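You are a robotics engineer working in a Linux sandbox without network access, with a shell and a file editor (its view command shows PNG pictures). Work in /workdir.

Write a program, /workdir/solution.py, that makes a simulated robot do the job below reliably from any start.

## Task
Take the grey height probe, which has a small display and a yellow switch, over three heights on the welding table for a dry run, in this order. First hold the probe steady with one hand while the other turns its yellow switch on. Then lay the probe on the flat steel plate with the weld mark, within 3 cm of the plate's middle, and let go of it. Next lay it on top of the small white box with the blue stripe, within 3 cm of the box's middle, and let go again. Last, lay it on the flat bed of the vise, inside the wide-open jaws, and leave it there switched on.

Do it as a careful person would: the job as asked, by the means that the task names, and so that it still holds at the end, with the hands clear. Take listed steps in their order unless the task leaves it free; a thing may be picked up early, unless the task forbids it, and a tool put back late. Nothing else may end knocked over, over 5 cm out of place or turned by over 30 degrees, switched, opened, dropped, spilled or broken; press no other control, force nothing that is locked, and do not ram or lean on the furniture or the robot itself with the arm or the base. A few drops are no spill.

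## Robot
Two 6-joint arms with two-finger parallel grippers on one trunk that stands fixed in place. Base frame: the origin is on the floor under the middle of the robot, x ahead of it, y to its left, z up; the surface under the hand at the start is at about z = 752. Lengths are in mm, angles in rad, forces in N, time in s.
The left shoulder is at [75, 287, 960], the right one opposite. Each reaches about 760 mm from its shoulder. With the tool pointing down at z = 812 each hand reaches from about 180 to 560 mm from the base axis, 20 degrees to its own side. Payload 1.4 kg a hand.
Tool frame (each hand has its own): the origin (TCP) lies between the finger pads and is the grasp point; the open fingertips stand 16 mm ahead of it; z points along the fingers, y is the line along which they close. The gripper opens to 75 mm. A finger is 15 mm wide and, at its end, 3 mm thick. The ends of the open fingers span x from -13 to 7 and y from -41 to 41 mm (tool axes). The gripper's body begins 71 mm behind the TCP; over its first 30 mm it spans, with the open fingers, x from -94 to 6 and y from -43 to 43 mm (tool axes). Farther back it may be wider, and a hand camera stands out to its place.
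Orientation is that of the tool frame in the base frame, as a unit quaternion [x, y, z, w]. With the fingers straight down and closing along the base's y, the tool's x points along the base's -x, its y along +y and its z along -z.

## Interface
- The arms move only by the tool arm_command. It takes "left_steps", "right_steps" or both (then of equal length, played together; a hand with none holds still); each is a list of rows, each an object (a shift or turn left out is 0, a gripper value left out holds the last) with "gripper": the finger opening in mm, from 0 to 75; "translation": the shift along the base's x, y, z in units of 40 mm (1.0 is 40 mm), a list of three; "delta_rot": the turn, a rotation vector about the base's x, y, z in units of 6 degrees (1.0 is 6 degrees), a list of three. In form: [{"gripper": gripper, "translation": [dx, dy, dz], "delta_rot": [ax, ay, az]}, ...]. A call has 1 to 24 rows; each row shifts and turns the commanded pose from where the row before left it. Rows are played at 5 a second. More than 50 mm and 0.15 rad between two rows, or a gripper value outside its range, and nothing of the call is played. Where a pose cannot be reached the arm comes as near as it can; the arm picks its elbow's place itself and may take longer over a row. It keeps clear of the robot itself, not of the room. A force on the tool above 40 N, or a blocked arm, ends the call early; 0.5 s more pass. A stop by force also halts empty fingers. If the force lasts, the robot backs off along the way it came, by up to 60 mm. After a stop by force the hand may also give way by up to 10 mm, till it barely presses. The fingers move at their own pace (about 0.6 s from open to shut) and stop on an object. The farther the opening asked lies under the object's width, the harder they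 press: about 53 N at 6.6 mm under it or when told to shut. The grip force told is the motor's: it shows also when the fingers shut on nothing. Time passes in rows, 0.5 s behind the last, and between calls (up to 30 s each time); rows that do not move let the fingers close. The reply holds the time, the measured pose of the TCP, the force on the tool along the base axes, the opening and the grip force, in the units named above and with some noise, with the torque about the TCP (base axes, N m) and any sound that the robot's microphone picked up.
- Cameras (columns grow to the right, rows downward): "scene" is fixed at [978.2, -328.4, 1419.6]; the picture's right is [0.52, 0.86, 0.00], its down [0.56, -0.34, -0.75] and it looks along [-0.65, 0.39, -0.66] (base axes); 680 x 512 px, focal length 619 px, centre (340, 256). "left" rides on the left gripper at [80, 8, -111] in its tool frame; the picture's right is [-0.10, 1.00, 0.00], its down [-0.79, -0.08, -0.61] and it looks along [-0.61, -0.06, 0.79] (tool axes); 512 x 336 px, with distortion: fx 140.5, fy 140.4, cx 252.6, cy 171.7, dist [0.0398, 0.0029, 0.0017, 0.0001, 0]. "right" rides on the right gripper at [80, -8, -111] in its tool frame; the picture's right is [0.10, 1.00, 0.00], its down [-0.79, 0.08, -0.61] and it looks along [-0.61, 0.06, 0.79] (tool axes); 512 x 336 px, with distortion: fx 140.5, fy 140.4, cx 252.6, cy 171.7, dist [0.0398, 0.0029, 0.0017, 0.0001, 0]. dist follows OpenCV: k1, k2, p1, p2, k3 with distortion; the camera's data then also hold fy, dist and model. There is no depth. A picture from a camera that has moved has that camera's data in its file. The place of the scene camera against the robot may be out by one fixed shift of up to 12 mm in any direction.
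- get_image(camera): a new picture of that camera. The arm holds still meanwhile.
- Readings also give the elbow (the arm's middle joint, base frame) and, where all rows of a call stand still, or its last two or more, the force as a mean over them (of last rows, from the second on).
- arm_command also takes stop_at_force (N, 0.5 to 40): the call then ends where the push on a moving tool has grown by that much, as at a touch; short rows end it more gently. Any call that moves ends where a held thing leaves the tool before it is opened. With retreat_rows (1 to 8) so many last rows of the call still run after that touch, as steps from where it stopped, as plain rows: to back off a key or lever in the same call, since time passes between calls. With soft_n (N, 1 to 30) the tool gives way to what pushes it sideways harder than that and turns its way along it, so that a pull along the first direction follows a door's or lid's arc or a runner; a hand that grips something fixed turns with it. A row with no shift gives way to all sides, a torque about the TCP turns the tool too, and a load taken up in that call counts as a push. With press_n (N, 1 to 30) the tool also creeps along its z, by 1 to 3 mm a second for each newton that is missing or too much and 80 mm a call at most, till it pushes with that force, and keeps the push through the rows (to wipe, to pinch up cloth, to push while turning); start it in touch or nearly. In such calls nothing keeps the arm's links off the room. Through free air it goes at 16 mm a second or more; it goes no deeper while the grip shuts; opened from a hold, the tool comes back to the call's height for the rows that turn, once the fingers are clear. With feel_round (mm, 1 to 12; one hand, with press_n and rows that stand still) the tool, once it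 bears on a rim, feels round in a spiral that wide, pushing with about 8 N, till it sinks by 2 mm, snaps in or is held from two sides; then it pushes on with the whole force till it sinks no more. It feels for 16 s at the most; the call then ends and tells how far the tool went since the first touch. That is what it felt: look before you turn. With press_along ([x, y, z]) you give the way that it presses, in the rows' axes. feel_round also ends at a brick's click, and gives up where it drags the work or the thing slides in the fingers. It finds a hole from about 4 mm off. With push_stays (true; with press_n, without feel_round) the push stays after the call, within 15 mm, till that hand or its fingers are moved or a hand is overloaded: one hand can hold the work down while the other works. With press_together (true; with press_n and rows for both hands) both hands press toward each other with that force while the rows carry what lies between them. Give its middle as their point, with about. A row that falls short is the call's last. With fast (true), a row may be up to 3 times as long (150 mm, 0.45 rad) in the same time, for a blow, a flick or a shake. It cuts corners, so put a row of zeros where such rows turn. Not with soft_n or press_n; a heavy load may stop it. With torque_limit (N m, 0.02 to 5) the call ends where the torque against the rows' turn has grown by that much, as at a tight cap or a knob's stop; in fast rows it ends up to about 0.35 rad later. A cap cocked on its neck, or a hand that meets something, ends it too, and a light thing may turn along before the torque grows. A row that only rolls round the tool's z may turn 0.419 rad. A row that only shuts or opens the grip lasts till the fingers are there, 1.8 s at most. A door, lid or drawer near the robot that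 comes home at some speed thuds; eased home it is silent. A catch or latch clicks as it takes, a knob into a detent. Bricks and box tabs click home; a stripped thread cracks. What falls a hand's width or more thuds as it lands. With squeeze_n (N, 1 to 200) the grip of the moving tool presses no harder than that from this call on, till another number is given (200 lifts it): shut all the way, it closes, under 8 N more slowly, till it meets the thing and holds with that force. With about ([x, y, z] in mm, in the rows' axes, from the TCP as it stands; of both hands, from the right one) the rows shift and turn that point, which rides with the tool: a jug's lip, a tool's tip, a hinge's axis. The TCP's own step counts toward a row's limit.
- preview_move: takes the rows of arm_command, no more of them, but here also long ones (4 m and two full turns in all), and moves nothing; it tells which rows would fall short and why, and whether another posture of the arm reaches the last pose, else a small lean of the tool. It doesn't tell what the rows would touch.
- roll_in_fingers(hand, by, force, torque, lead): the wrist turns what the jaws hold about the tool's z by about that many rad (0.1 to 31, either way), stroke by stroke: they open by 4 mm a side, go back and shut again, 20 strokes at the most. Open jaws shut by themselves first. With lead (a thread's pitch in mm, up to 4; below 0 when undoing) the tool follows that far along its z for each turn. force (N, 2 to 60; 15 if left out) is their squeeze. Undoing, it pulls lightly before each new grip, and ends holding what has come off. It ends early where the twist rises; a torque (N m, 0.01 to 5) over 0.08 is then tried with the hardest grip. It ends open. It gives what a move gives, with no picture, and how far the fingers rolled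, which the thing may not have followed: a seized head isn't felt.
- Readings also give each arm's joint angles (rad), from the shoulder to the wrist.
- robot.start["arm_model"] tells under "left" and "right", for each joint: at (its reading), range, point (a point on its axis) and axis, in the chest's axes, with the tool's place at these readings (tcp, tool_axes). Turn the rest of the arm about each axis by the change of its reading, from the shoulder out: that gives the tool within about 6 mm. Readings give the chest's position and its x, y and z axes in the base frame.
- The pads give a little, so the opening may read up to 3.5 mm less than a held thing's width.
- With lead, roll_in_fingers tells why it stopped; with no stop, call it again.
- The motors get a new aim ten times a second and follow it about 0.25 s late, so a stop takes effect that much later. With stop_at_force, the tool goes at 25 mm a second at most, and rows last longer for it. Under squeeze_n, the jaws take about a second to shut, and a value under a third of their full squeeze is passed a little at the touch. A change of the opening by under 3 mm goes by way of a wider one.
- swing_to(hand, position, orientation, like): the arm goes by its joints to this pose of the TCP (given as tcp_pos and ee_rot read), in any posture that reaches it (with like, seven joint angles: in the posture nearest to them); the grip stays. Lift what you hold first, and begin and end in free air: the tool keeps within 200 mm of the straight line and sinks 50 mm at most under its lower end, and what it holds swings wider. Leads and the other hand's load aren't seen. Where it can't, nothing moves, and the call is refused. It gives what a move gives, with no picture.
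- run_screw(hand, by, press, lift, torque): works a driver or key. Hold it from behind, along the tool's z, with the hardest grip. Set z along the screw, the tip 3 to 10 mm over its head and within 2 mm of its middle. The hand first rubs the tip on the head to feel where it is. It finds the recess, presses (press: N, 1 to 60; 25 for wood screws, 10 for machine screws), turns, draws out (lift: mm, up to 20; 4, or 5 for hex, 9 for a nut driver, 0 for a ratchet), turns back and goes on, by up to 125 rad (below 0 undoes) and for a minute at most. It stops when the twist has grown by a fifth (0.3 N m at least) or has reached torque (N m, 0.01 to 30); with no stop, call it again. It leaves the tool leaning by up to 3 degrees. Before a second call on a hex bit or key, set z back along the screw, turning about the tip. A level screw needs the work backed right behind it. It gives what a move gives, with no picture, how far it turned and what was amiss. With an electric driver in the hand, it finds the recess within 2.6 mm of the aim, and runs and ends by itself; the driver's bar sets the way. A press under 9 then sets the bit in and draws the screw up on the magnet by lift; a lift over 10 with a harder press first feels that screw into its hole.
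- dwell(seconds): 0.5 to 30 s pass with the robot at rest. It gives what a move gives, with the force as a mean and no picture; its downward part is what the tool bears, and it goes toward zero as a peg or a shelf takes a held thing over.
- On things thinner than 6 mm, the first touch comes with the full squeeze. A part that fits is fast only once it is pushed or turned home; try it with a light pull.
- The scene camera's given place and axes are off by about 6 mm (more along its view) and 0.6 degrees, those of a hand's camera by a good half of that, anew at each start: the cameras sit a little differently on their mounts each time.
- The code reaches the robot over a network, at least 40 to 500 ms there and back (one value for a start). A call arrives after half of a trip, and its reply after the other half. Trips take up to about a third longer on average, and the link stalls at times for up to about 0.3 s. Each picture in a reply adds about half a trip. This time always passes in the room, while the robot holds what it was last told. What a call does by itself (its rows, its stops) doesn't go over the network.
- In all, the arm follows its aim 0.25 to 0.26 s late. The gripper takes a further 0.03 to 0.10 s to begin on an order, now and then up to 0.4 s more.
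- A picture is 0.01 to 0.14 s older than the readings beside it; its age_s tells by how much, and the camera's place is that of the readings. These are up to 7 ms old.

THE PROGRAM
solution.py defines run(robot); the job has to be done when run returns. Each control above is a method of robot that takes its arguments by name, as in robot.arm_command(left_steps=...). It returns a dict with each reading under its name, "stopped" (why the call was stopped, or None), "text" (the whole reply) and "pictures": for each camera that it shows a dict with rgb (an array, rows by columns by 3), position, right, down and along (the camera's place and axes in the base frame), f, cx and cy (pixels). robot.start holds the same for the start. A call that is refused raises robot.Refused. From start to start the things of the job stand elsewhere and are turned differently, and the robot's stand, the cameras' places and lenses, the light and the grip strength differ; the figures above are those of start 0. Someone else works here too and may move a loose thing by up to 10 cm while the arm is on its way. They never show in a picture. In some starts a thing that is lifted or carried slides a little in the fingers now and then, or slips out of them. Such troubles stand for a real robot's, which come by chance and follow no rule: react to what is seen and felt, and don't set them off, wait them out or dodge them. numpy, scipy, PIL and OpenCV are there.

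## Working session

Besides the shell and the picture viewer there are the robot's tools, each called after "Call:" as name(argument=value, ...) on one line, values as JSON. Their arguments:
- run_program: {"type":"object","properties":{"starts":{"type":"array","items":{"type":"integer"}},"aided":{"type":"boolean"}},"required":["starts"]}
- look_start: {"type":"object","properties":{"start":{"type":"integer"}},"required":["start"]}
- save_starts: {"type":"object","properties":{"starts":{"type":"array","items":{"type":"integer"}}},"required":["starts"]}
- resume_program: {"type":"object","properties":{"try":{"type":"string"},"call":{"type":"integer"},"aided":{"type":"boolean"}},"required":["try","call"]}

Start 0 reads:
time: 0.0
left_tcp_pos: [256.5, 99.1, 1026.9]
left_ee_rot: [0.002, 1.0, -0.005, 0.009]
left_force: [0.6, 0.0, -0.3]
left_wrist_torque: [-0.03, -0.03, 0.01]
left_opening: 74.9
left_finger_force: 0.1
left_joint angles: [0.698, 0.155, 0.0, 1.468, 1.497, 1.573, 0.695]
left_elbow: [107.6, 264.7, 1222.7]
right_tcp_pos: [250.3, -106.6, 1025.7]
right_ee_rot: [-0.001, 1.0, 0.003, -0.002]
right_force: [0.1, -0.4, 0.0]
right_wrist_torque: [0.01, -0.01, 0.02]
right_opening: 75.0
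right_finger_force: 0.2
right_joint angles: [0.686, 0.134, 0.0, 1.503, 1.504, 1.564, 0.684]
right_elbow: [102.1, -264.8, 1225.2]
chest position: [-0.1, 0.1, 959.8]
chest axes: [[1.0, 0.0, 0.0], [0.0, 1.0, 0.0], [0.0, 0.0, 1.0]]
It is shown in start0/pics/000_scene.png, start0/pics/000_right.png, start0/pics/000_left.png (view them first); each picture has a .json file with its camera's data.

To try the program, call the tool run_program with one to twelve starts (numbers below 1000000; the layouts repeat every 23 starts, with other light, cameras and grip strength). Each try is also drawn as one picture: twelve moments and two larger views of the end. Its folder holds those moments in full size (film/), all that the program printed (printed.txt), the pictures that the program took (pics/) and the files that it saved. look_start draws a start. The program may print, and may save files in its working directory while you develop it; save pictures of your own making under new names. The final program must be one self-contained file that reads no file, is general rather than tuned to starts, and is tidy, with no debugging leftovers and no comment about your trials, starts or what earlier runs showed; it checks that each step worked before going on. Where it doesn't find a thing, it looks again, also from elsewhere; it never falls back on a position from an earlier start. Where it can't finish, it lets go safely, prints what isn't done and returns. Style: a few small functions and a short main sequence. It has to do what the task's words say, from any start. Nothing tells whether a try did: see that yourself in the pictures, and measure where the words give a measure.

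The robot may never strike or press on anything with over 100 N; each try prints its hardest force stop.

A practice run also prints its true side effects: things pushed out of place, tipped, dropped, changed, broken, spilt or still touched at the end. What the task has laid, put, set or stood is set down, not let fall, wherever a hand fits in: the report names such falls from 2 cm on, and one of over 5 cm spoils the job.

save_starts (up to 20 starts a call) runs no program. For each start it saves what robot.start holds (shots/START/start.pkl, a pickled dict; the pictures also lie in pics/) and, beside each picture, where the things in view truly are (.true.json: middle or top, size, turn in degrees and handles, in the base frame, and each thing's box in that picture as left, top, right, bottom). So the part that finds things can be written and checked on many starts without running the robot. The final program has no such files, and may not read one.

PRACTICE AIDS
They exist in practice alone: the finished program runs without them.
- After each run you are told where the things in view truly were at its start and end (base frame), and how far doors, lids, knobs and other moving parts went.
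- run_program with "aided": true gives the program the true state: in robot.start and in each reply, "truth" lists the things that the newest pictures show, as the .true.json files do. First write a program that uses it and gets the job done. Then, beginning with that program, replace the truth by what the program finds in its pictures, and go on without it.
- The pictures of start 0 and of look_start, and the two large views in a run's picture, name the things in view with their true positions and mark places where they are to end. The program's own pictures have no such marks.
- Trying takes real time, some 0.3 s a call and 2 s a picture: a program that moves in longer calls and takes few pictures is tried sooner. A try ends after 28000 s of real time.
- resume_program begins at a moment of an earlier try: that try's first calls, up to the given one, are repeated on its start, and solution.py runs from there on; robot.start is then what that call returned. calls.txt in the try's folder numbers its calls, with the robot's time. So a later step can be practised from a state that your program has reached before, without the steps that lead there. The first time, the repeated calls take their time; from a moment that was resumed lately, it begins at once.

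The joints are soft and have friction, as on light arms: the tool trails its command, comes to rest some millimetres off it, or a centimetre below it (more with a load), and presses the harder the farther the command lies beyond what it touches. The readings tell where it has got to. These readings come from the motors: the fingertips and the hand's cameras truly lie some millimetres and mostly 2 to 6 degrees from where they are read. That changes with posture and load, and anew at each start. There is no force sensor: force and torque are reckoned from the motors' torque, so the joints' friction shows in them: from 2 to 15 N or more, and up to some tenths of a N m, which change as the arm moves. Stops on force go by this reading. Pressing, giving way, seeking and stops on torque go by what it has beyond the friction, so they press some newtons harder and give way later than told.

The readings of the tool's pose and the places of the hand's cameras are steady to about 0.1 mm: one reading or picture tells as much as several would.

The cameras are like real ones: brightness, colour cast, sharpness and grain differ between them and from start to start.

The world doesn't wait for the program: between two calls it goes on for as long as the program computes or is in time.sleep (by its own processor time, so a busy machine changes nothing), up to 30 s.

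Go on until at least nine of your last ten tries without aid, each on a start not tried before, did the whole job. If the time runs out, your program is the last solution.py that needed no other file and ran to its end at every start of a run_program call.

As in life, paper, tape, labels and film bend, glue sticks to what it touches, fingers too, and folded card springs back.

```bash
cd /workdir; ls -laR . | head -50; cat start0/pics/*.json; nproc; free -g; python3 -V; pip list 2>/dev/null
```

```text
.:
total 16
drwxr-xr-x  4 agent agent 4096 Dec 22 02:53 .
drwxr-xr-x 22 root  root  4096 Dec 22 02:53 ..
drwxr-xr-x  2 agent agent 4096 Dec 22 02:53 pics
drwxr-xr-x  3 agent agent 4096 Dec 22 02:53 start0

./pics:
total 8
drwxr-xr-x 2 agent agent 4096 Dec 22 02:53 .
drwxr-xr-x 4 agent agent 4096 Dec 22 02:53 ..

./start0:
total 12
drwxr-xr-x 3 agent agent 4096 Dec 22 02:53 .
drwxr-xr-x 4 agent agent 4096 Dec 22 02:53 ..
drwxr-xr-x 2 agent agent 4096 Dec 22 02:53 pics

./start0/pics:
total 940
drwxr-xr-x 2 agent agent   4096 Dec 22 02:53 .
drwxr-xr-x 3 agent agent   4096 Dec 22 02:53 ..
-rw-r--r-- 1 agent agent    274 Jan  1  1970 000_left.json
-rw-r--r-- 1 agent agent 237094 Jan  1  1970 000_left.png
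-rw-r--r-- 1 agent agent    274 Jan  1  1970 000_right.json
-rw-r--r-- 1 agent agent 244686 Jan  1  1970 000_right.png
-rw-r--r-- 1 agent agent    194 Jan  1  1970 000_scene.json
-rw-r--r-- 1 agent agent 457547 Jan  1  1970 000_scene.png
{"position": [174.4, 108.6, 1135.3], "right": [0.101, 0.9948, -0.0094], "down": [0.7755, -0.0728, 0.6271], "along": [0.6232, -0.0706, -0.7788], "f": 140.5, "cx": 252.6, "cy": 171.7, "fy": 140.4, "dist": [0.0398, 0.0029, 0.0017, 0.0001, 0], "model": "radial", "age_s": 0.053}{"position": [170.3, -115.0, 1137.1], "right": [-0.0978, 0.9952, 0.0061], "down": [0.7885, 0.0738, 0.6106], "along": [0.6072, 0.0646, -0.7919], "f": 140.5, "cx": 252.6, "cy": 171.7, "fy": 140.4, "dist": [0.0398, 0.0029, 0.0017, 0.0001, 0], "model": "radial", "age_s": 0.022}{"position": [978.2, -328.4, 1419.6], "right": [0.5169, 0.856, 0.0], "down": [0.5617, -0.3392, -0.7546], "along": [-0.646, 0.3901, -0.6562], "f": 618.8, "cx": 340.0, "cy": 256.0, "age_s": 0.047}2
               total        used        free      shared  buff/cache   available
Mem:               3           0           3           0           0           3
Swap:              0           0           0
Python 3.13.15
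```

View /workdir/start0/pics/000_scene.png

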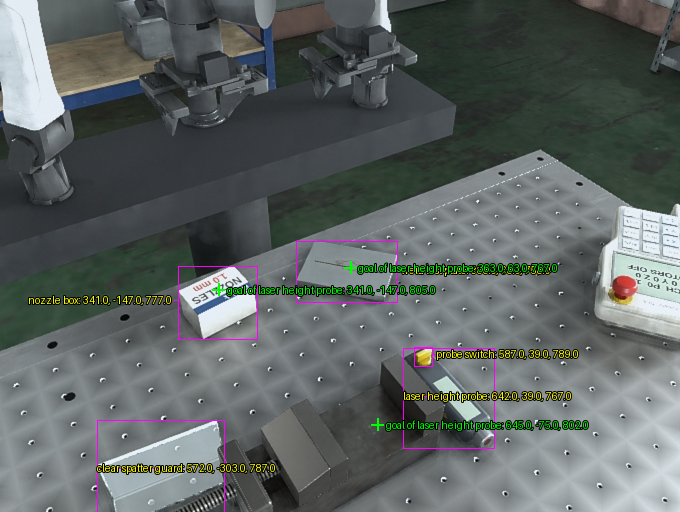

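View /workdir/start0/pics/000_right.png

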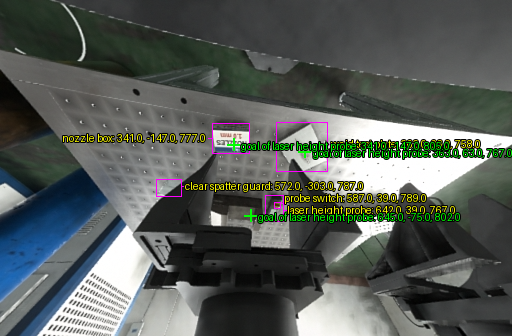

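View /workdir/start0/pics/000_left.png

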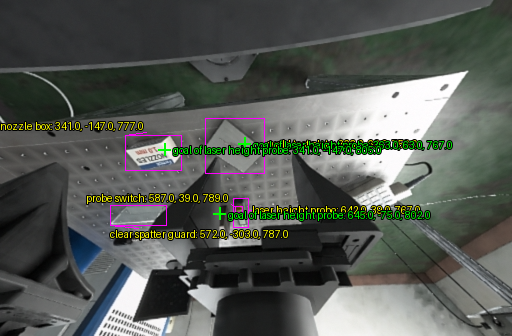

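Call:
save_starts(starts=[0,1,2,3,4,5,6,7,8,9,10,11,12,13,14,15,16,17,18,19])

```text
shots/0: start.pkl, pics/000_scene.true.json, pics/000_right.true.json, pics/000_left.true.json
shots/1: start.pkl, pics/000_scene.true.json, pics/000_right.true.json, pics/000_left.true.json
shots/2: start.pkl, pics/000_scene.true.json, pics/000_right.true.json, pics/000_left.true.json
shots/3: start.pkl, pics/000_scene.true.json, pics/000_right.true.json, pics/000_left.true.json
shots/4: start.pkl, pics/000_scene.true.json, pics/000_right.true.json, pics/000_left.true.json
shots/5: start.pkl, pics/000_scene.true.json, pics/000_right.true.json, pics/000_left.true.json
shots/6: start.pkl, pics/000_scene.true.json, pics/000_right.true.json, pics/000_left.true.json
shots/7: start.pkl, pics/000_scene.true.json, pics/000_right.true.json, pics/000_left.true.json
shots/8: start.pkl, pics/000_scene.true.json, pics/000_right.true.json, pics/000_left.true.json
shots/9: start.pkl, pics/000_scene.true.json, pics/000_right.true.json, pics/000_left.true.json
shots/10: start.pkl, pics/000_scene.true.json, pics/000_right.true.json, pics/000_left.true.json
shots/11: start.pkl, pics/000_scene.true.json, pics/000_right.true.json, pics/000_left.true.json
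shots/12: start.pkl, pics/000_scene.true.json, pics/000_right.true.json, pics/000_left.true.json
shots/13: start.pkl, pics/000_scene.true.json, pics/000_right.true.json, pics/000_left.true.json
shots/14: start.pkl, pics/000_scene.true.json, pics/000_right.true.json, pics/000_left.true.json
shots/15: start.pkl, pics/000_scene.true.json, pics/000_right.true.json, pics/000_left.true.json
shots/16: start.pkl, pics/000_scene.true.json, pics/000_right.true.json, pics/000_left.true.json
shots/17: start.pkl, pics/000_scene.true.json, pics/000_right.true.json, pics/000_left.true.json
shots/18: start.pkl, pics/000_scene.true.json, pics/000_right.true.json, pics/000_left.true.json
shots/19: start.pkl, pics/000_scene.true.json, pics/000_right.true.json, pics/000_left.true.json
```

Call:
save_starts(starts=[20,21,22,23,24,25,26,27,28,29,30,31,32,33,34,35,36,37,38,39])

```text
shots/20: start.pkl, pics/000_scene.true.json, pics/000_right.true.json, pics/000_left.true.json
shots/21: start.pkl, pics/000_scene.true.json, pics/000_right.true.json, pics/000_left.true.json
shots/22: start.pkl, pics/000_scene.true.json, pics/000_right.true.json, pics/000_left.true.json
shots/23: start.pkl, pics/000_scene.true.json, pics/000_right.true.json, pics/000_left.true.json
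shots/24: start.pkl, pics/000_scene.true.json, pics/000_right.true.json, pics/000_left.true.json
shots/25: start.pkl, pics/000_scene.true.json, pics/000_right.true.json, pics/000_left.true.json
shots/26: start.pkl, pics/000_scene.true.json, pics/000_right.true.json, pics/000_left.true.json
shots/27: start.pkl, pics/000_scene.true.json, pics/000_right.true.json, pics/000_left.true.json
shots/28: start.pkl, pics/000_scene.true.json, pics/000_right.true.json, pics/000_left.true.json
shots/29: start.pkl, pics/000_scene.true.json, pics/000_right.true.json, pics/000_left.true.json
shots/30: start.pkl, pics/000_scene.true.json, pics/000_right.true.json, pics/000_left.true.json
shots/31: start.pkl, pics/000_scene.true.json, pics/000_right.true.json, pics/000_left.true.json
shots/32: start.pkl, pics/000_scene.true.json, pics/000_right.true.json, pics/000_left.true.json
shots/33: start.pkl, pics/000_scene.true.json, pics/000_right.true.json, pics/000_left.true.json
shots/34: start.pkl, pics/000_scene.true.json, pics/000_right.true.json, pics/000_left.true.json
shots/35: start.pkl, pics/000_scene.true.json, pics/000_right.true.json, pics/000_left.true.json
shots/36: start.pkl, pics/000_scene.true.json, pics/000_right.true.json, pics/000_left.true.json
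shots/37: start.pkl, pics/000_scene.true.json, pics/000_right.true.json, pics/000_left.true.json
shots/38: start.pkl, pics/000_scene.true.json, pics/000_right.true.json, pics/000_left.true.json
shots/39: start.pkl, pics/000_scene.true.json, pics/000_right.true.json, pics/000_left.true.json
```

```bash
cd /workdir; ls shots/0 shots/0/pics; cat shots/0/pics/000_scene.true.json; echo; python3 -c "
import pickle
d=pickle.load(open('shots/0/start.pkl','rb'))
for k,v in d.items():
    if k=='pictures':
        for c,p in v.items(): print(c,{a:(b if a!='rgb' else b.shape) for a,b in p.items()})
    else: print(repr(k),v)
"; python3 -c "import numpy, scipy, cv2, PIL; print(numpy.__version__, scipy.__version__, cv2.__version__, PIL.__version__)"; python3 -c "import matplotlib"; python3 -c "import mujoco"; python3 -c "import torch"; python3 -c "import sklearn"; which gcc g++ cc
```

```text
shots/0:
pics
start.pkl

shots/0/pics:
000_left.json
000_left.png
000_left.true.json
000_right.json
000_right.png
000_right.true.json
000_scene.json
000_scene.png
000_scene.true.json
{"time_s": 0.0, "things": [{"name": "laser height probe", "centre": [642.0, 39.0, 767.0], "size": [151.0, 40.0, 30.0], "yaw": 0.0, "tilt": 0, "foot_top_z": [752.0, 782.0], "box": [403, 348, 494, 448]}, {"name": "probe switch", "centre": [587.0, 39.0, 789.0], "handles": [[587.0, 39.0, 795.0]], "moves": "turns", "axis": [0.0, 0.0, -1.0], "pivot": [587.0, 39.0, 782.0], "now": -0.0, "shut_open": [0.0, 60.0], "box": [414, 347, 432, 366]}, {"name": "weld test plate", "centre": [363.0, 63.0, 758.0], "size": [140.0, 100.0, 12.0], "yaw": -136.0, "tilt": 0, "foot_top_z": [752.0, 764.0], "box": [296, 241, 397, 302]}, {"name": "nozzle box", "centre": [341.0, -147.0, 777.0], "size": [90.0, 60.0, 50.0], "yaw": -84.0, "tilt": 0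, "foot_top_z": [752.0, 802.0], "box": [178, 266, 257, 339]}, {"name": "vise bed", "top": [645.0, -75.0, 802.0], "size": [70.0, 88.0], "yaw": -90.0}, {"name": "clear spatter guard", "centre": [572.0, -303.0, 787.0], "size": [130.0, 38.0, 70.0], "yaw": -96.0, "tilt": 0, "foot_top_z": [752.0, 822.0], "box": [97, 420, 224, 512]}]}
'stopped' None
'text' time: 0.0
left_tcp_pos: [256.5, 99.1, 1026.9]
left_ee_rot: [0.002, 1.0, -0.005, 0.009]
left_force: [0.6, 0.0, -0.3]
left_wrist_torque: [-0.03, -0.03, 0.01]
left_opening: 74.9
left_finger_force: 0.1
left_joint angles: [0.698, 0.155, 0.0, 1.468, 1.497, 1.573, 0.695]
left_elbow: [107.6, 264.7, 1222.7]
right_tcp_pos: [250.3, -106.6, 1025.7]
right_ee_rot: [-0.001, 1.0, 0.003, -0.002]
right_force: [0.1, -0.4, 0.0]
right_wrist_torque: [0.01, -0.01, 0.02]
right_opening: 75.0
right_finger_force: 0.2
right_joint angles: [0.686, 0.134, 0.0, 1.503, 1.504, 1.564, 0.684]
right_elbow: [102.1, -264.8, 1225.2]
chest position: [-0.1, 0.1, 959.8]
chest axes: [[1.0, 0.0, 0.0], [0.0, 1.0, 0.0], [0.0, 0.0, 1.0]]
'time' 0.0
'left_tcp_pos' [256.5, 99.1, 1026.9]
'left_ee_rot' [0.002, 1.0, -0.005, 0.009]
'left_force' [0.6, 0.0, -0.3]
'left_wrist_torque' [-0.03, -0.03, 0.01]
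'left_opening' 74.9
'left_finger_force' 0.1
'left_joint angles' [0.698, 0.155, 0.0, 1.468, 1.497, 1.573, 0.695]
'left_elbow' [107.6, 264.7, 1222.7]
'right_tcp_pos' [250.3, -106.6, 1025.7]
'right_ee_rot' [-0.001, 1.0, 0.003, -0.002]
'right_force' [0.1, -0.4, 0.0]
'right_wrist_torque' [0.01, -0.01, 0.02]
'right_opening' 75.0
'right_finger_force' 0.2
'right_joint angles' [0.686, 0.134, 0.0, 1.503, 1.504, 1.564, 0.684]
'right_elbow' [102.1, -264.8, 1225.2]
'chest position' [-0.1, 0.1, 959.8]
'chest axes' [[1.0, 0.0, 0.0], [0.0, 1.0, 0.0], [0.0, 0.0, 1.0]]
scene {'position': array([ 978.2, -328.4, 1419.6]), 'right': array([0.5169, 0.856 , 0.    ]), 'down': array([ 0.5617, -0.3392, -0.7546]), 'along': array([-0.646 ,  0.3901, -0.6562]), 'f': 618.8, 'cx': 340.0, 'cy': 256.0, 'age_s': 0.047, 'rgb': (512, 680, 3)}
right {'position': array([ 170.3, -115. , 1137.1]), 'right': array([-0.0978,  0.9952,  0.0061]), 'down': array([0.7885, 0.0738, 0.6106]), 'along': array([ 0.6072,  0.0646, -0.7919]), 'f': 140.5, 'cx': 252.6, 'cy': 171.7, 'fy': 140.4, 'dist': array([0.0398, 0.0029, 0.0017, 0.0001, 0.    ]), 'model': 'radial', 'age_s': 0.022, 'rgb': (336, 512, 3)}
left {'position': array([ 174.4,  108.6, 1135.3]), 'right': array([ 0.101 ,  0.9948, -0.0094]), 'down': array([ 0.7755, -0.0728,  0.6271]), 'along': array([ 0.6232, -0.0706, -0.7788]), 'f': 140.5, 'cx': 252.6, 'cy': 171.7, 'fy': 140.4, 'dist': array([0.0398, 0.0029, 0.0017, 0.0001, 0.    ]), 'model': 'radial', 'age_s': 0.053, 'rgb': (336, 512, 3)}
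'arm_model' {'left': {'at': [0.69778, 0.15516, 0.0, 1.46817, 1.49767, 1.57307, 0.69499], 'range': [[-2.58309, 3.01942], [-1.53589, 2.05949], [0.0, 0.0], [0.03491, 3.05433], [-1.53589, 1.53589], [0.03491, 3.10669], [-2.05949, 2.05949]], 'point': [[60.0, 300.0, -40.9], [75.3, 287.1, 0.0], [75.3, 287.1, 0.0], [106.6, 260.9, 260.8], [296.5, 101.7, 307.8], [327.9, 75.4, 234.7], [298.3, 100.3, 198.6]], 'axis': [[0.0, 0.0, -1.0], [0.6425, 0.7663, 0.0], [0.0, 0.0, 0.0], [0.6425, 0.7663, 0.0], [0.6425, 0.7663, 0.0], [0.7661, -0.6424, 0.0205], [-0.0172, 0.0114, 0.9998]], 'slides': [False, False, False, False, False, False, False], 'tcp': [256.5, 99.0, 66.8], 'tool_axes': [[-0.9998, 0.0026, -0.0172], [0.0028, 0.9999, -0.0113], [0.0172, -0.0114, -0.9998]]}, 'right': {'at': [0.68591, 0.13369, 0.0, 1.50186, 1.50482, 1.56382, 0.68487], 'range': [[-2.58309, 3.01942], [-1.53589, 2.05949], [0.0, 0.0], [0.03491, 3.05433], [-1.53589, 1.53589], [0.03491, 3.10669], [-2.05949, 2.05949]], 'point': [[60.0, -300.0, -40.9], [75.5, -287.3, 0.0], [75.5, -287.3, 0.0], [102.7, -265.0, 261.6], [294.9, -107.7, 305.6], [325.6, -82.7, 231.7], [294.9, -107.5, 196.3]], 'axis': [[0.0, 0.0, 1.0], [-0.6334, 0.7739, 0.0], [0.0, 0.0, 0.0], [-0.6334, 0.7739, 0.0], [-0.6334, 0.7739, 0.0], [-0.7739, -0.6334, -0.0011], [-0.0035, 0.0061, -1.0]], 'slides': [False, False, False, False, False, False, False], 'tcp': [250.4, -106.7, 65.5], 'tool_axes': [[-1.0, -0.001, 0.0035], [-0.001, 1.0, 0.0061], [-0.0035, 0.0061, -1.0]]}}
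2.3.5 1.16.1 4.12.0 12.3.0Traceback (most recent call last):
  File "<string>", line 1, in <module>
    import matplotlib
ModuleNotFoundError: No module named 'matplotlib'
Traceback (most recent call last):
  File "<string>", line 1, in <module>
    import torch
ModuleNotFoundError: No module named 'torch'
Traceback (most recent call last):
  File "<string>", line 1, in <module>
    import sklearn
ModuleNotFoundError: No module named 'sklearn'
which: no gcc in (/usr/local/sbin:/usr/local/bin:/usr/sbin:/usr/bin:/sbin:/bin)
which: no g++ in (/usr/local/sbin:/usr/local/bin:/usr/sbin:/usr/bin:/sbin:/bin)
which: no cc in (/usr/local/sbin:/usr/local/bin:/usr/sbin:/usr/bin:/sbin:/bin)
```

```bash
cd /workdir; python3 -c "
import json,pickle
for s in range(40):
    t=json.load(open(f'shots/{s}/pics/000_scene.true.json'))
    d=pickle.load(open(f'shots/{s}/start.pkl','rb'))
    o=[]
    for th in t['things']:
        n=th['name']
        c=th.get('centre',th.get('top'))
        o.append(f\"{n.split()[-1][:5]} {[int(x) for x in c]} {[int(x) for x in th.get('size',[])]} {th.get('yaw','')}\")
    print(s,' | '.join(o))
    p=d['pictures']['scene']
    print('     cam',p['position'],p['along'],p['f'], d['chest position'], d['left_tcp_pos'])
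"
```

```text
0 probe [642, 39, 767] [151, 40, 30] 0.0 | switc [587, 39, 789] []  | plate [363, 63, 758] [140, 100, 12] -136.0 | box [341, -147, 777] [90, 60, 50] -84.0 | bed [645, -75, 802] [70, 88] -90.0 | guard [572, -303, 787] [130, 38, 70] -96.0
     cam [ 978.2 -328.4 1419.6] [-0.646   0.3901 -0.6562] 618.8 [-0.1, 0.1, 959.8] [256.5, 99.1, 1026.9]
1 probe [679, 80, 767] [151, 40, 30] 0.0 | switc [623, 80, 789] []  | plate [287, 16, 758] [140, 100, 12] -166.0 | box [425, -220, 777] [90, 60, 50] -68.0 | bed [649, -41, 802] [70, 88] -90.0 | key [436, 451, 812] []  | key [453, 429, 812] []  | key [459, 469, 812] []  | key [476, 447, 812] []  | key [471, 406, 812] []  | key [482, 487, 812] []  | key [494, 424, 812] []  | key [499, 464, 812] []  | key [488, 384, 812] []  | key [504, 505, 812] []  | key [517, 442, 812] [] 
     cam [1108.1 -508.  1701.2] [-0.5625  0.4444 -0.6972] 703.4 [0.1, 0.1, 960.0] [262.7, 461.9, 1023.8]
2 probe [542, 196, 767] [151, 40, 30] 0.0 | switc [486, 196, 789] []  | plate [262, 10, 758] [140, 100, 12] 32.0 | box [261, -184, 777] [90, 60, 50] 131.0 | bed [492, 9, 802] [70, 88] -90.0 | jaw [492, -85, 822] []  | guard [419, -219, 787] [130, 38, 70] -96.0 | vise [492, -49, 798] [238, 88, 92] -90.0 | butto [555, 345, 796] []  | screw [492, -263, 821] []  | butto [611, 321, 836] []  | key [538, 434, 812] []  | key [521, 456, 812] []  | key [503, 479, 812] []  | key [486, 501, 812] []  | key [561, 452, 812] [] 
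     cam [ 768.7 -369.5 1541.9] [-0.4936  0.4994 -0.712 ] 703.4 [0.1, 0.2, 959.9] [309.9, 242.7, 1025.5]
3 probe [486, 226, 767] [151, 40, 30] 0.0 | switc [430, 226, 789] []  | plate [380, 114, 758] [140, 100, 12] 163.0 | box [372, -217, 777] [90, 60, 50] -35.0 | bed [603, 9, 802] [70, 88] -90.0 | guard [530, -219, 787] [130, 38, 70] -96.0 | jaw [603, -85, 822] []  | vise [603, -49, 798] [238, 88, 92] -90.0 | key [586, 501, 812] []  | screw [603, -263, 821] []  | key [603, 479, 812] []  | key [609, 519, 812] [] 
     cam [ 288.3  673.1 1616.9] [ 0.0808 -0.6472 -0.758 ] 703.4 [-0.1, 0.1, 959.9] [219.8, 498.6, 1025.8]
4 probe [615, 135, 767] [151, 40, 30] 0.0 | switc [560, 135, 789] []  | plate [318, 0, 758] [140, 100, 12] 87.0 | box [377, -184, 777] [90, 60, 50] -153.0 | bed [550, -41, 802] [70, 88] -90.0 | jaw [550, -135, 822] []  | guard [477, -269, 787] [130, 38, 70] -96.0 | vise [550, -99, 798] [238, 88, 92] -90.0 | butto [605, 295, 796] []  | screw [550, -313, 821] []  | key [588, 384, 812] []  | key [571, 406, 812] []  | butto [660, 271, 836] []  | key [553, 429, 812] []  | key [536, 451, 812] []  | key [611, 402, 812] [] 
     cam [1099.4   38.  1350. ] [-0.81   -0.0599 -0.5834] 609.3 [0.1, 0.1, 960.1] [292.6, 165.0, 1025.9]
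5 probe [470, 141, 767] [151, 40, 30] 0.0 | switc [415, 141, 789] []  | plate [268, 82, 758] [140, 100, 12] -169.0 | box [242, -193, 777] [90, 60, 50] 131.0 | bed [526, 9, 802] [70, 88] -90.0 | guard [453, -219, 787] [130, 38, 70] -96.0 | screw [526, -263, 821] []  | jaw [526, -85, 822] []  | vise [526, -49, 798] [238, 88, 92] -90.0 | key [486, 501, 812] []  | key [503, 479, 812] []  | key [509, 519, 812] []  | key [521, 456, 812] []  | key [526, 497, 812] []  | key [531, 537, 812] []  | key [538, 434, 812] [] 
     cam [ 335.2  652.9 1594.9] [ 0.0028 -0.6676 -0.7445] 703.4 [-0.0, 0.1, 959.9] [236.7, 485.6, 1022.8]
6 probe [504, 49, 767] [151, 40, 30] 0.0 | switc [448, 49, 789] []  | plate [321, 14, 758] [140, 100, 12] -53.0 | box [355, -292, 777] [90, 60, 50] 158.0 | bed [545, -158, 802] [70, 88] -90.0 | key [436, 451, 812] []  | key [453, 429, 812] []  | key [459, 469, 812] []  | key [471, 406, 812] []  | key [476, 447, 812] []  | key [482, 487, 812] []  | key [494, 424, 812] []  | key [488, 384, 812] []  | key [499, 464, 812] []  | key [511, 402, 812] []  | key [504, 505, 812] [] 
     cam [ 828.3  359.  1587.7] [-0.4875 -0.4285 -0.7607] 703.4 [-0.0, 0.2, 960.0] [279.4, 439.8, 1023.5]
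7 probe [438, 216, 767] [151, 40, 30] 0.0 | switc [383, 216, 789] []  | plate [287, -52, 758] [140, 100, 12] 33.0 | box [396, -264, 777] [90, 60, 50] 54.0 | bed [595, -31, 802] [70, 88] -90.0 | guard [522, -259, 787] [130, 38, 70] -96.0 | screw [595, -303, 821] []  | jaw [595, -125, 822] []  | vise [595, -89, 798] [238, 88, 92] -90.0 | key [486, 551, 812] []  | key [503, 529, 812] []  | key [521, 506, 812] []  | key [509, 569, 812] []  | key [526, 547, 812] []  | key [538, 484, 812] []  | key [544, 524, 812] [] 
     cam [ 765.1  534.5 1579.1] [-0.4431 -0.5228 -0.7283] 703.4 [-0.0, 0.2, 960.0] [242.0, 487.0, 1025.5]
8 probe [680, 229, 767] [151, 40, 30] 0.0 | switc [625, 229, 789] []  | plate [425, -12, 758] [140, 100, 12] 161.0 | box [347, -157, 777] [90, 60, 50] 96.0 | bed [592, 59, 802] [70, 88] -90.0 | guard [519, -169, 787] [130, 38, 70] -96.0 | screw [592, -213, 821] []  | jaw [592, -35, 822] []  | vise [592, 1, 798] [238, 88, 92] -90.0 | butto [505, 395, 796] []  | butto [560, 371, 836] []  | key [488, 484, 812] []  | key [471, 506, 812] []  | key [453, 529, 812] []  | key [511, 502, 812] []  | key [436, 551, 812] [] 
     cam [ 963.4   42.8 1642.8] [-0.5365  0.0319 -0.8433] 627.8 [0.0, 0.0, 960.1] [274.1, 190.0, 1025.7]
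9 probe [506, 221, 767] [151, 40, 30] 0.0 | switc [451, 221, 789] []  | plate [351, 70, 758] [140, 100, 12] -174.0 | box [406, -104, 777] [90, 60, 50] 179.0 | bed [595, 53, 802] [70, 88] -90.0 | guard [522, -175, 787] [130, 38, 70] -96.0 | screw [595, -219, 821] []  | jaw [595, -41, 822] []  | key [486, 501, 812] []  | key [503, 479, 812] []  | key [509, 519, 812] []  | vise [595, -5, 798] [238, 88, 92] -90.0 | key [521, 456, 812] []  | key [526, 497, 812] []  | key [531, 537, 812] []  | key [544, 474, 812] [] 
     cam [ 449.6  613.9 1668. ] [-0.0757 -0.5552 -0.8282] 703.4 [-0.1, 0.1, 960.0] [213.4, 502.2, 1025.8]
10 probe [691, 129, 767] [151, 40, 30] 0.0 | switc [635, 129, 789] []  | plate [449, -43, 758] [140, 100, 12] 13.0 | box [458, -248, 777] [90, 60, 50] -3.0 | bed [658, 9, 802] [70, 88] -90.0 | butto [555, 345, 796] []  | butto [611, 321, 836] []  | key [538, 434, 812] []  | guard [585, -219, 787] [130, 38, 70] -96.0 | key [521, 456, 812] []  | key [503, 479, 812] []  | key [486, 501, 812] []  | key [561, 452, 812] [] 
     cam [ 467.1  617.  1404.9] [ 0.0128 -0.771  -0.6368] 703.4 [0.0, 0.1, 960.1] [292.3, 161.0, 1026.3]
11 probe [589, 99, 767] [151, 40, 30] 0.0 | switc [533, 99, 789] []  | plate [366, -223, 758] [140, 100, 12] -79.0 | box [517, -226, 777] [90, 60, 50] 82.0 | bed [645, -143, 802] [70, 88] -90.0 | key [536, 501, 812] []  | key [553, 479, 812] []  | key [559, 519, 812] []  | key [571, 456, 812] []  | key [576, 497, 812] []  | key [588, 434, 812] []  | key [594, 474, 812] []  | key [582, 537, 812] []  | key [599, 514, 812] []  | key [611, 452, 812] []  | key [617, 492, 812] [] 
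     cam [ 748.  -433.1 1559.5] [-0.4236  0.4403 -0.7916] 541.7 [-0.1, 0.0, 960.2] [275.9, 442.9, 1023.0]
12 probe [724, 162, 767] [151, 40, 30] 0.0 | switc [669, 162, 789] []  | plate [336, -18, 758] [140, 100, 12] -6.0 | box [311, -174, 777] [90, 60, 50] 135.0 | bed [645, 0, 802] [70, 88] -90.0 | guard [572, -228, 787] [130, 38, 70] -96.0 | butto [605, 295, 796] []  | key [588, 384, 812] []  | key [571, 406, 812] []  | key [553, 429, 812] []  | butto [660, 271, 836] []  | key [536, 451, 812] []  | jaw [645, -94, 822] [] 
     cam [1113.3 -380.9 1373.8] [-0.7031  0.4786 -0.5259] 703.4 [-0.1, -0.1, 960.0] [288.7, 165.0, 1026.3]
13 probe [637, 131, 767] [151, 40, 30] 0.0 | switc [582, 131, 789] []  | plate [312, 37, 758] [140, 100, 12] 70.0 | box [397, -179, 777] [90, 60, 50] 148.0 | bed [652, 9, 802] [70, 88] -90.0 | key [486, 501, 812] []  | key [503, 479, 812] []  | key [509, 519, 812] []  | key [521, 456, 812] []  | key [526, 497, 812] []  | key [538, 434, 812] []  | key [531, 537, 812] []  | key [544, 474, 812] []  | key [549, 515, 812] []  | key [561, 452, 812] []  | key [554, 555, 812] [] 
     cam [ 451.   631.4 1596.9] [-0.0767 -0.6372 -0.7669] 703.4 [-0.1, -0.1, 960.2] [246.8, 476.3, 1022.2]
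14 probe [546, 186, 767] [151, 40, 30] 0.0 | switc [491, 186, 789] []  | plate [330, 112, 758] [140, 100, 12] 6.0 | box [321, -178, 777] [90, 60, 50] 33.0 | bed [595, -2, 802] [70, 88] -90.0 | guard [522, -230, 787] [130, 38, 70] -96.0 | screw [595, -274, 821] []  | jaw [595, -96, 822] []  | vise [595, -60, 798] [238, 88, 92] -90.0 | butto [555, 395, 796] []  | butto [610, 371, 836] []  | key [538, 484, 812] []  | key [521, 506, 812] []  | key [503, 529, 812] []  | key [486, 551, 812] []  | key [561, 502, 812] [] 
     cam [1344.6  -51.7 1570.4] [-0.819   0.0525 -0.5714] 703.4 [-0.0, -0.0, 960.1] [317.4, 232.8, 1026.0]
15 probe [601, 183, 767] [151, 40, 30] 0.0 | switc [545, 183, 789] []  | plate [380, 40, 758] [140, 100, 12] 14.0 | box [533, -128, 777] [90, 60, 50] -178.0 | bed [745, 9, 802] [70, 88] -90.0 | key [486, 501, 812] []  | key [503, 479, 812] []  | key [509, 519, 812] []  | key [521, 456, 812] []  | key [526, 497, 812] []  | key [532, 537, 812] []  | key [538, 434, 812] []  | key [544, 474, 812] []  | key [549, 514, 812] []  | key [554, 555, 812] []  | key [561, 452, 812] [] 
     cam [ 892.1 -260.2 1550.7] [-0.4953  0.3607 -0.7903] 536.9 [-0.1, 0.1, 960.0] [237.3, 489.5, 1024.8]
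16 probe [382, 87, 767] [151, 40, 30] 0.0 | switc [326, 87, 789] []  | plate [264, -59, 758] [140, 100, 12] -33.0 | box [375, -214, 777] [90, 60, 50] -15.0 | bed [556, -41, 802] [70, 88] -90.0 | guard [483, -269, 787] [130, 38, 70] -96.0 | jaw [556, -135, 822] []  | vise [556, -99, 798] [238, 88, 92] -90.0 | screw [556, -313, 821] []  | butto [555, 295, 796] []  | butto [610, 271, 836] [] 
     cam [ 968.4 -103.9 1860. ] [-0.5553  0.0361 -0.8309] 703.4 [-0.0, 0.1, 960.1] [261.3, 76.8, 1026.5]
17 probe [516, -39, 767] [151, 40, 30] 0.0 | switc [461, -39, 789] []  | plate [348, -195, 758] [140, 100, 12] -34.0 | box [436, -416, 777] [90, 60, 50] -28.0 | bed [645, -182, 802] [70, 88] -90.0 | key [553, 479, 812] []  | key [536, 501, 812] []  | key [571, 456, 812] []  | butto [605, 345, 796] []  | key [588, 434, 812] []  | key [576, 497, 812] []  | key [559, 519, 812] []  | key [594, 474, 812] []  | butto [661, 321, 836] []  | key [611, 452, 812] []  | key [599, 514, 812] [] 
     cam [ 646.2 -526.3 1649.9] [-0.2648  0.4397 -0.8582] 520.3 [0.1, 0.1, 960.1] [309.4, 300.5, 1022.8]
18 probe [607, 276, 767] [151, 40, 30] 0.0 | switc [552, 276, 789] []  | plate [292, 186, 758] [140, 100, 12] 103.0 | box [397, -232, 777] [90, 60, 50] 59.0 | bed [617, 59, 802] [70, 88] -90.0 | guard [544, -169, 787] [130, 38, 70] -96.0 | screw [617, -213, 821] []  | butto [505, 395, 796] []  | butto [560, 371, 836] []  | jaw [617, -35, 822] []  | key [488, 484, 812] []  | key [471, 506, 812] []  | key [453, 529, 812] []  | key [436, 551, 812] []  | vise [617, 1, 798] [238, 88, 92] -90.0 | key [511, 502, 812] [] 
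     cam [1065.6 -174.7 1464. ] [-0.7286  0.2649 -0.6316] 695.9 [0.2, 0.1, 960.1] [287.2, 269.7, 1025.2]
19 probe [569, 151, 767] [151, 40, 30] 0.0 | switc [514, 151, 789] []  | plate [370, 122, 758] [140, 100, 12] -80.0 | box [369, -248, 777] [90, 60, 50] 8.0 | bed [645, 44, 802] [70, 88] -90.0 | guard [572, -184, 787] [130, 38, 70] -96.0 | screw [645, -228, 821] []  | jaw [645, -50, 822] []  | vise [645, -14, 798] [238, 88, 92] -90.0 | butto [605, 295, 796] []  | key [588, 384, 812] []  | key [571, 406, 812] []  | butto [660, 271, 836] []  | key [553, 429, 812] []  | key [536, 451, 812] []  | key [611, 402, 812] [] 
     cam [ 875.1  277.8 1494.8] [-0.5018 -0.3041 -0.8098] 703.4 [-0.1, 0.1, 959.9] [293.4, 162.3, 1026.5]
20 probe [698, 180, 767] [151, 40, 30] 0.0 | switc [642, 180, 789] []  | plate [431, -19, 758] [140, 100, 12] -161.0 | box [460, -222, 777] [90, 60, 50] -28.0 | bed [645, -39, 802] [70, 88] -90.0 | guard [572, -267, 787] [130, 38, 70] -96.0 | jaw [645, -133, 822] [] 
     cam [1018.2 -335.1 1514.2] [-0.5876  0.4363 -0.6814] 703.4 [0.1, 0.0, 959.9] [287.6, 165.1, 1026.0]
21 probe [486, -20, 767] [151, 40, 30] 0.0 | switc [431, -20, 789] []  | plate [263, -260, 758] [140, 100, 12] -164.0 | box [421, -354, 777] [90, 60, 50] 144.0 | bed [595, -210, 802] [70, 88] -90.0 | key [486, 451, 812] []  | key [503, 429, 812] []  | key [521, 406, 812] []  | key [538, 384, 812] []  | butto [555, 295, 796] []  | key [509, 469, 812] []  | key [526, 447, 812] []  | key [544, 424, 812] []  | key [561, 402, 812] []  | butto [610, 271, 836] []  | key [532, 487, 812] [] 
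     cam [ 874.9 -125.9 1605.2] [-0.5843 -0.0328 -0.8108] 601.5 [0.0, -0.0, 960.0] [306.1, 299.8, 1025.6]
22 probe [704, 37, 767] [151, 40, 30] 0.0 | switc [649, 37, 789] []  | plate [356, -83, 758] [140, 100, 12] 20.0 | box [397, -268, 777] [90, 60, 50] -127.0 | bed [645, -139, 802] [70, 88] -90.0
     cam [1038.6  228.1 1438.3] [-0.6494 -0.3145 -0.6923] 580.7 [0.2, -0.1, 960.0] [250.4, 104.8, 1027.0]
23 probe [643, 39, 767] [151, 40, 30] 0.0 | switc [587, 39, 789] []  | plate [363, 63, 758] [140, 100, 12] -136.0 | box [341, -147, 777] [90, 60, 50] -84.0 | bed [645, -75, 802] [70, 88] -90.0 | guard [572, -303, 787] [130, 38, 70] -96.0 | jaw [645, -169, 822] []  | vise [645, -133, 798] [238, 88, 92] -90.0
     cam [ 896.1 -313.7 1513.1] [-0.548   0.3569 -0.7565] 607.3 [0.1, -0.1, 960.0] [259.2, 89.6, 1027.4]
24 probe [679, 80, 767] [151, 40, 30] 0.0 | switc [623, 80, 789] []  | plate [287, 16, 758] [140, 100, 12] -166.0 | box [425, -220, 777] [90, 60, 50] -68.0 | bed [649, -41, 802] [70, 88] -90.0 | butto [505, 295, 796] []  | butto [560, 271, 836] []  | key [488, 384, 812] []  | key [471, 406, 812] []  | key [453, 429, 812] []  | key [511, 402, 812] []  | key [436, 451, 812] []  | key [494, 424, 812] []  | key [476, 447, 812] []  | key [459, 469, 812] []  | penda [506, 438, 785] [172, 368, 67] -142.0
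     cam [1058.2 -404.5 1372.4] [-0.6922  0.4695 -0.5482] 703.4 [0.1, 0.0, 960.1] [296.1, 151.6, 1026.0]
25 probe [541, 196, 767] [151, 40, 30] 0.0 | switc [486, 196, 789] []  | plate [262, 10, 758] [140, 100, 12] 32.0 | box [261, -184, 777] [90, 60, 50] 131.0 | bed [492, 9, 802] [70, 88] -90.0 | screw [492, -263, 821] []  | guard [419, -219, 787] [130, 38, 70] -96.0 | jaw [492, -85, 822] []  | vise [492, -49, 798] [238, 88, 92] -90.0 | key [486, 501, 812] []  | key [503, 479, 812] []  | key [509, 519, 812] []  | key [521, 456, 812] []  | key [526, 497, 812] []  | key [531, 537, 812] []  | key [544, 474, 812] [] 
     cam [ 889.6 -322.2 1421.2] [-0.6533  0.4588 -0.6022] 703.4 [-0.0, 0.1, 959.8] [232.7, 493.7, 1024.6]
26 probe [485, 226, 767] [151, 40, 30] 0.0 | switc [430, 226, 789] []  | plate [380, 114, 758] [140, 100, 12] 163.0 | box [372, -217, 777] [90, 60, 50] -35.0 | bed [603, 9, 802] [70, 88] -90.0 | guard [530, -219, 787] [130, 38, 70] -96.0 | screw [603, -263, 821] []  | jaw [603, -85, 822] []  | vise [603, -49, 798] [238, 88, 92] -90.0 | butto [655, 345, 796] []  | key [638, 434, 812] []  | key [586, 501, 812] []  | butto [710, 321, 836] [] 
     cam [1028.6 -105.  1390.7] [-0.7865  0.1463 -0.6   ] 588.8 [-0.1, -0.0, 960.0] [313.8, 235.3, 1025.0]
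27 probe [616, 135, 767] [151, 40, 30] 0.0 | switc [560, 135, 789] []  | plate [318, 0, 758] [140, 100, 12] 87.0 | box [377, -184, 777] [90, 60, 50] -153.0 | bed [550, -41, 802] [70, 88] -90.0 | guard [477, -269, 787] [130, 38, 70] -96.0 | key [536, 451, 812] []  | jaw [550, -135, 822] []  | key [553, 429, 812] []  | key [559, 469, 812] []  | vise [550, -99, 798] [238, 88, 92] -90.0 | key [576, 447, 812] []  | key [571, 406, 812] []  | key [582, 487, 812] []  | screw [550, -313, 821] []  | key [594, 424, 812] [] 
     cam [ 968.8  410.  1458.3] [-0.6843 -0.2631 -0.68  ] 617.0 [0.0, 0.0, 960.1] [251.6, 471.9, 1024.4]
28 probe [470, 141, 767] [151, 40, 30] 0.0 | switc [415, 141, 789] []  | plate [268, 82, 758] [140, 100, 12] -169.0 | box [242, -193, 777] [90, 60, 50] 131.0 | bed [526, 9, 802] [70, 88] -90.0 | guard [453, -219, 787] [130, 38, 70] -96.0 | screw [526, -263, 821] []  | jaw [526, -85, 822] []  | vise [526, -49, 798] [238, 88, 92] -90.0 | butto [555, 345, 796] []  | butto [610, 321, 836] []  | key [538, 434, 812] []  | key [521, 456, 812] []  | key [503, 479, 812] []  | key [486, 501, 812] []  | key [561, 452, 812] [] 
     cam [ 819.2 -179.6 1539.5] [-0.6071  0.2211 -0.7632] 607.9 [-0.0, 0.3, 959.9] [278.2, 183.6, 1025.6]
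29 probe [504, 49, 767] [151, 40, 30] 0.0 | switc [448, 49, 789] []  | plate [321, 14, 758] [140, 100, 12] -53.0 | box [355, -292, 777] [90, 60, 50] 158.0 | bed [545, -158, 802] [70, 88] -90.0 | key [436, 451, 812] []  | key [453, 429, 812] []  | key [459, 469, 812] []  | key [471, 406, 812] []  | key [476, 447, 812] []  | key [482, 487, 812] []  | key [494, 424, 812] []  | key [488, 384, 812] []  | key [499, 464, 812] []  | key [511, 402, 812] []  | key [504, 505, 812] [] 
     cam [ 925.3  -31.6 1574.4] [-0.6381 -0.0811 -0.7657] 681.9 [0.0, 0.1, 960.0] [278.8, 439.3, 1023.3]
30 probe [438, 216, 767] [151, 40, 30] 0.0 | switc [383, 216, 789] []  | plate [287, -52, 758] [140, 100, 12] 33.0 | box [396, -264, 777] [90, 60, 50] 54.0 | guard [522, -259, 787] [130, 38, 70] -96.0 | screw [595, -303, 821] []  | jaw [595, -125, 822] []  | vise [595, -89, 798] [238, 88, 92] -90.0 | butto [555, 395, 796] []  | butto [610, 371, 836] [] 
     cam [ 606.9  533.5 1416.8] [-0.3398 -0.6305 -0.6979] 630.8 [0.1, 0.0, 960.1] [290.4, 161.4, 1026.4]
31 probe [680, 229, 767] [151, 40, 30] 0.0 | switc [625, 229, 789] []  | plate [425, -12, 758] [140, 100, 12] 161.0 | box [347, -157, 777] [90, 60, 50] 96.0 | bed [592, 59, 802] [70, 88] -90.0 | guard [519, -169, 787] [130, 38, 70] -96.0 | screw [592, -213, 821] []  | key [436, 551, 812] []  | key [453, 529, 812] []  | key [471, 506, 812] []  | key [459, 569, 812] []  | key [476, 547, 812] []  | key [488, 484, 812] []  | key [494, 524, 812] []  | jaw [592, -35, 822] []  | key [481, 587, 812] [] 
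     cam [ 144.6  839.1 1901.3] [ 0.2139 -0.5407 -0.8136] 703.4 [0.1, -0.1, 960.0] [231.7, 494.6, 1024.8]
32 probe [506, 221, 767] [151, 40, 30] 0.0 | switc [451, 221, 789] []  | plate [351, 70, 758] [140, 100, 12] -174.0 | box [406, -104, 777] [90, 60, 50] 179.0 | bed [595, 53, 802] [70, 88] -90.0 | guard [522, -175, 787] [130, 38, 70] -96.0 | screw [595, -219, 821] []  | jaw [595, -41, 822] []  | butto [555, 345, 796] []  | butto [610, 321, 836] []  | key [538, 434, 812] []  | key [521, 456, 812] []  | vise [595, -5, 798] [238, 88, 92] -90.0 | key [503, 479, 812] []  | key [486, 501, 812] []  | key [561, 452, 812] [] 
     cam [ 993.1  151.2 1420.9] [-0.7555 -0.104  -0.6468] 613.7 [0.0, 0.1, 959.8] [314.6, 238.6, 1025.7]
33 probe [691, 129, 767] [151, 40, 30] 0.0 | switc [635, 129, 789] []  | plate [449, -43, 758] [140, 100, 12] 13.0 | box [458, -248, 777] [90, 60, 50] -3.0 | bed [658, 9, 802] [70, 88] -90.0 | key [486, 501, 812] []  | key [503, 479, 812] []  | key [509, 519, 812] []  | key [521, 456, 812] []  | key [526, 497, 812] []  | key [538, 434, 812] []  | key [532, 537, 812] []  | key [544, 474, 812] []  | key [549, 514, 812] []  | key [561, 452, 812] []  | key [567, 492, 812] [] 
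     cam [ 381.9 -492.2 1599.7] [ 0.06    0.5825 -0.8106] 569.3 [0.1, 0.1, 960.1] [256.4, 466.5, 1023.7]
34 probe [589, 99, 767] [151, 40, 30] 0.0 | switc [533, 99, 789] []  | plate [366, -223, 758] [140, 100, 12] -79.0 | box [517, -226, 777] [90, 60, 50] 82.0 | bed [645, -143, 802] [70, 88] -90.0 | key [553, 479, 812] []  | key [536, 501, 812] []  | key [571, 456, 812] []  | key [588, 434, 812] []  | butto [605, 345, 796] []  | key [576, 497, 812] []  | key [559, 519, 812] []  | key [594, 474, 812] []  | butto [661, 321, 836] []  | key [611, 452, 812] []  | jaw [645, -237, 822] [] 
     cam [ 786.7 -433.4 1521.8] [-0.4678  0.4476 -0.7621] 535.0 [0.1, -0.0, 959.9] [305.7, 299.7, 1025.6]
35 probe [725, 162, 767] [151, 40, 30] 0.0 | switc [669, 162, 789] []  | plate [336, -18, 758] [140, 100, 12] -6.0 | box [311, -174, 777] [90, 60, 50] 135.0 | bed [645, 0, 802] [70, 88] -90.0 | guard [572, -228, 787] [130, 38, 70] -96.0 | butto [605, 295, 796] []  | jaw [645, -94, 822] []  | key [571, 406, 812] []  | key [588, 384, 812] []  | key [553, 429, 812] []  | butto [660, 271, 836] []  | key [536, 451, 812] []  | vise [645, -58, 798] [238, 88, 92] -90.0 | key [594, 424, 812] []  | key [611, 402, 812] [] 
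     cam [1077.9  -52.2 1548. ] [-0.6294  0.0879 -0.7721] 642.9 [0.1, -0.1, 959.9] [290.8, 166.7, 1026.2]
36 probe [637, 131, 767] [151, 40, 30] 0.0 | switc [582, 131, 789] []  | plate [312, 37, 758] [140, 100, 12] 70.0 | box [397, -179, 777] [90, 60, 50] 148.0 | bed [652, 9, 802] [70, 88] -90.0 | butto [555, 345, 796] []  | butto [610, 321, 836] []  | key [538, 434, 812] []  | key [521, 456, 812] []  | guard [579, -219, 787] [130, 38, 70] -96.0 | key [503, 479, 812] []  | key [486, 501, 812] []  | key [561, 452, 812] []  | key [544, 474, 812] []  | jaw [652, -85, 822] [] 
     cam [1150.3   -8.7 1858.8] [-0.6023 -0.0091 -0.7982] 703.4 [-0.1, 0.1, 960.0] [282.8, 176.4, 1025.9]
37 probe [546, 186, 767] [151, 40, 30] 0.0 | switc [491, 186, 789] []  | plate [330, 112, 758] [140, 100, 12] 6.0 | box [321, -178, 777] [90, 60, 50] 33.0 | bed [595, -2, 802] [70, 88] -90.0 | guard [522, -230, 787] [130, 38, 70] -96.0 | screw [595, -274, 821] []  | jaw [595, -96, 822] []  | vise [595, -60, 798] [238, 88, 92] -90.0 | butto [555, 395, 796] []  | butto [610, 371, 836] [] 
     cam [1383.   -79.  1519.2] [-0.8505  0.0414 -0.5243] 703.4 [-0.0, -0.1, 960.0] [273.7, 188.4, 1026.0]
38 probe [601, 183, 767] [151, 40, 30] 0.0 | switc [545, 183, 789] []  | plate [380, 40, 758] [140, 100, 12] 14.0 | box [533, -128, 777] [90, 60, 50] -178.0 | bed [745, 9, 802] [70, 88] -90.0 | key [486, 501, 812] []  | key [503, 479, 812] []  | key [509, 519, 812] []  | key [521, 456, 812] []  | key [526, 497, 812] []  | key [532, 537, 812] []  | key [538, 434, 812] []  | key [544, 474, 812] []  | key [549, 514, 812] []  | key [554, 555, 812] []  | key [561, 452, 812] [] 
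     cam [1153.4  -23.1 1407.6] [-0.7613  0.1566 -0.6292] 558.4 [-0.0, -0.1, 959.9] [237.8, 489.7, 1024.9]
39 probe [381, 87, 767] [151, 40, 30] 0.0 | switc [326, 87, 789] []  | plate [264, -59, 758] [140, 100, 12] -33.0 | box [375, -214, 777] [90, 60, 50] -14.0 | bed [556, -41, 802] [70, 88] -90.0 | guard [483, -269, 787] [130, 38, 70] -96.0 | jaw [556, -135, 822] []  | butto [555, 295, 796] []  | butto [610, 271, 836] []  | vise [556, -99, 798] [238, 88, 92] -90.0 | key [538, 384, 812] []  | key [521, 406, 812] []  | key [503, 429, 812] []  | screw [556, -313, 821] []  | key [486, 451, 812] []  | key [561, 402, 812] [] 
     cam [ 813.5  -70.9 1537.2] [-0.6195  0.0179 -0.7848] 516.0 [-0.0, -0.0, 960.0] [299.4, 146.2, 1026.1]
```

```bash
cd /workdir; mkdir -p tmp; cat > mont.py <<'E'
import sys,cv2,numpy as np
def mont(ims,cols):
    h=max(i.shape[0] for i in ims); w=max(i.shape[1] for i in ims)
    rows=(len(ims)+cols-1)//cols
    M=np.zeros((rows*h,cols*w,3),np.uint8)
    for k,i in enumerate(ims):
        if i.ndim==2: i=np.dstack([i]*3)
        M[k//cols*h:k//cols*h+i.shape[0],k%cols*w:k%cols*w+i.shape[1]]=i
    return M
E
python3 -c "
from mont import *
for b in range(4):
    ims=[]
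    for s in range(b*6,b*6+6):
        i=cv2.imread(f'shots/{s}/pics/000_scene.png'); cv2.putText(i,str(s),(5,25),0,0.9,(0,255,255),2); ims.append(i)
    cv2.imwrite(f'tmp/m{b}.png',mont(ims,3))
"
```

```text
(no output)
```

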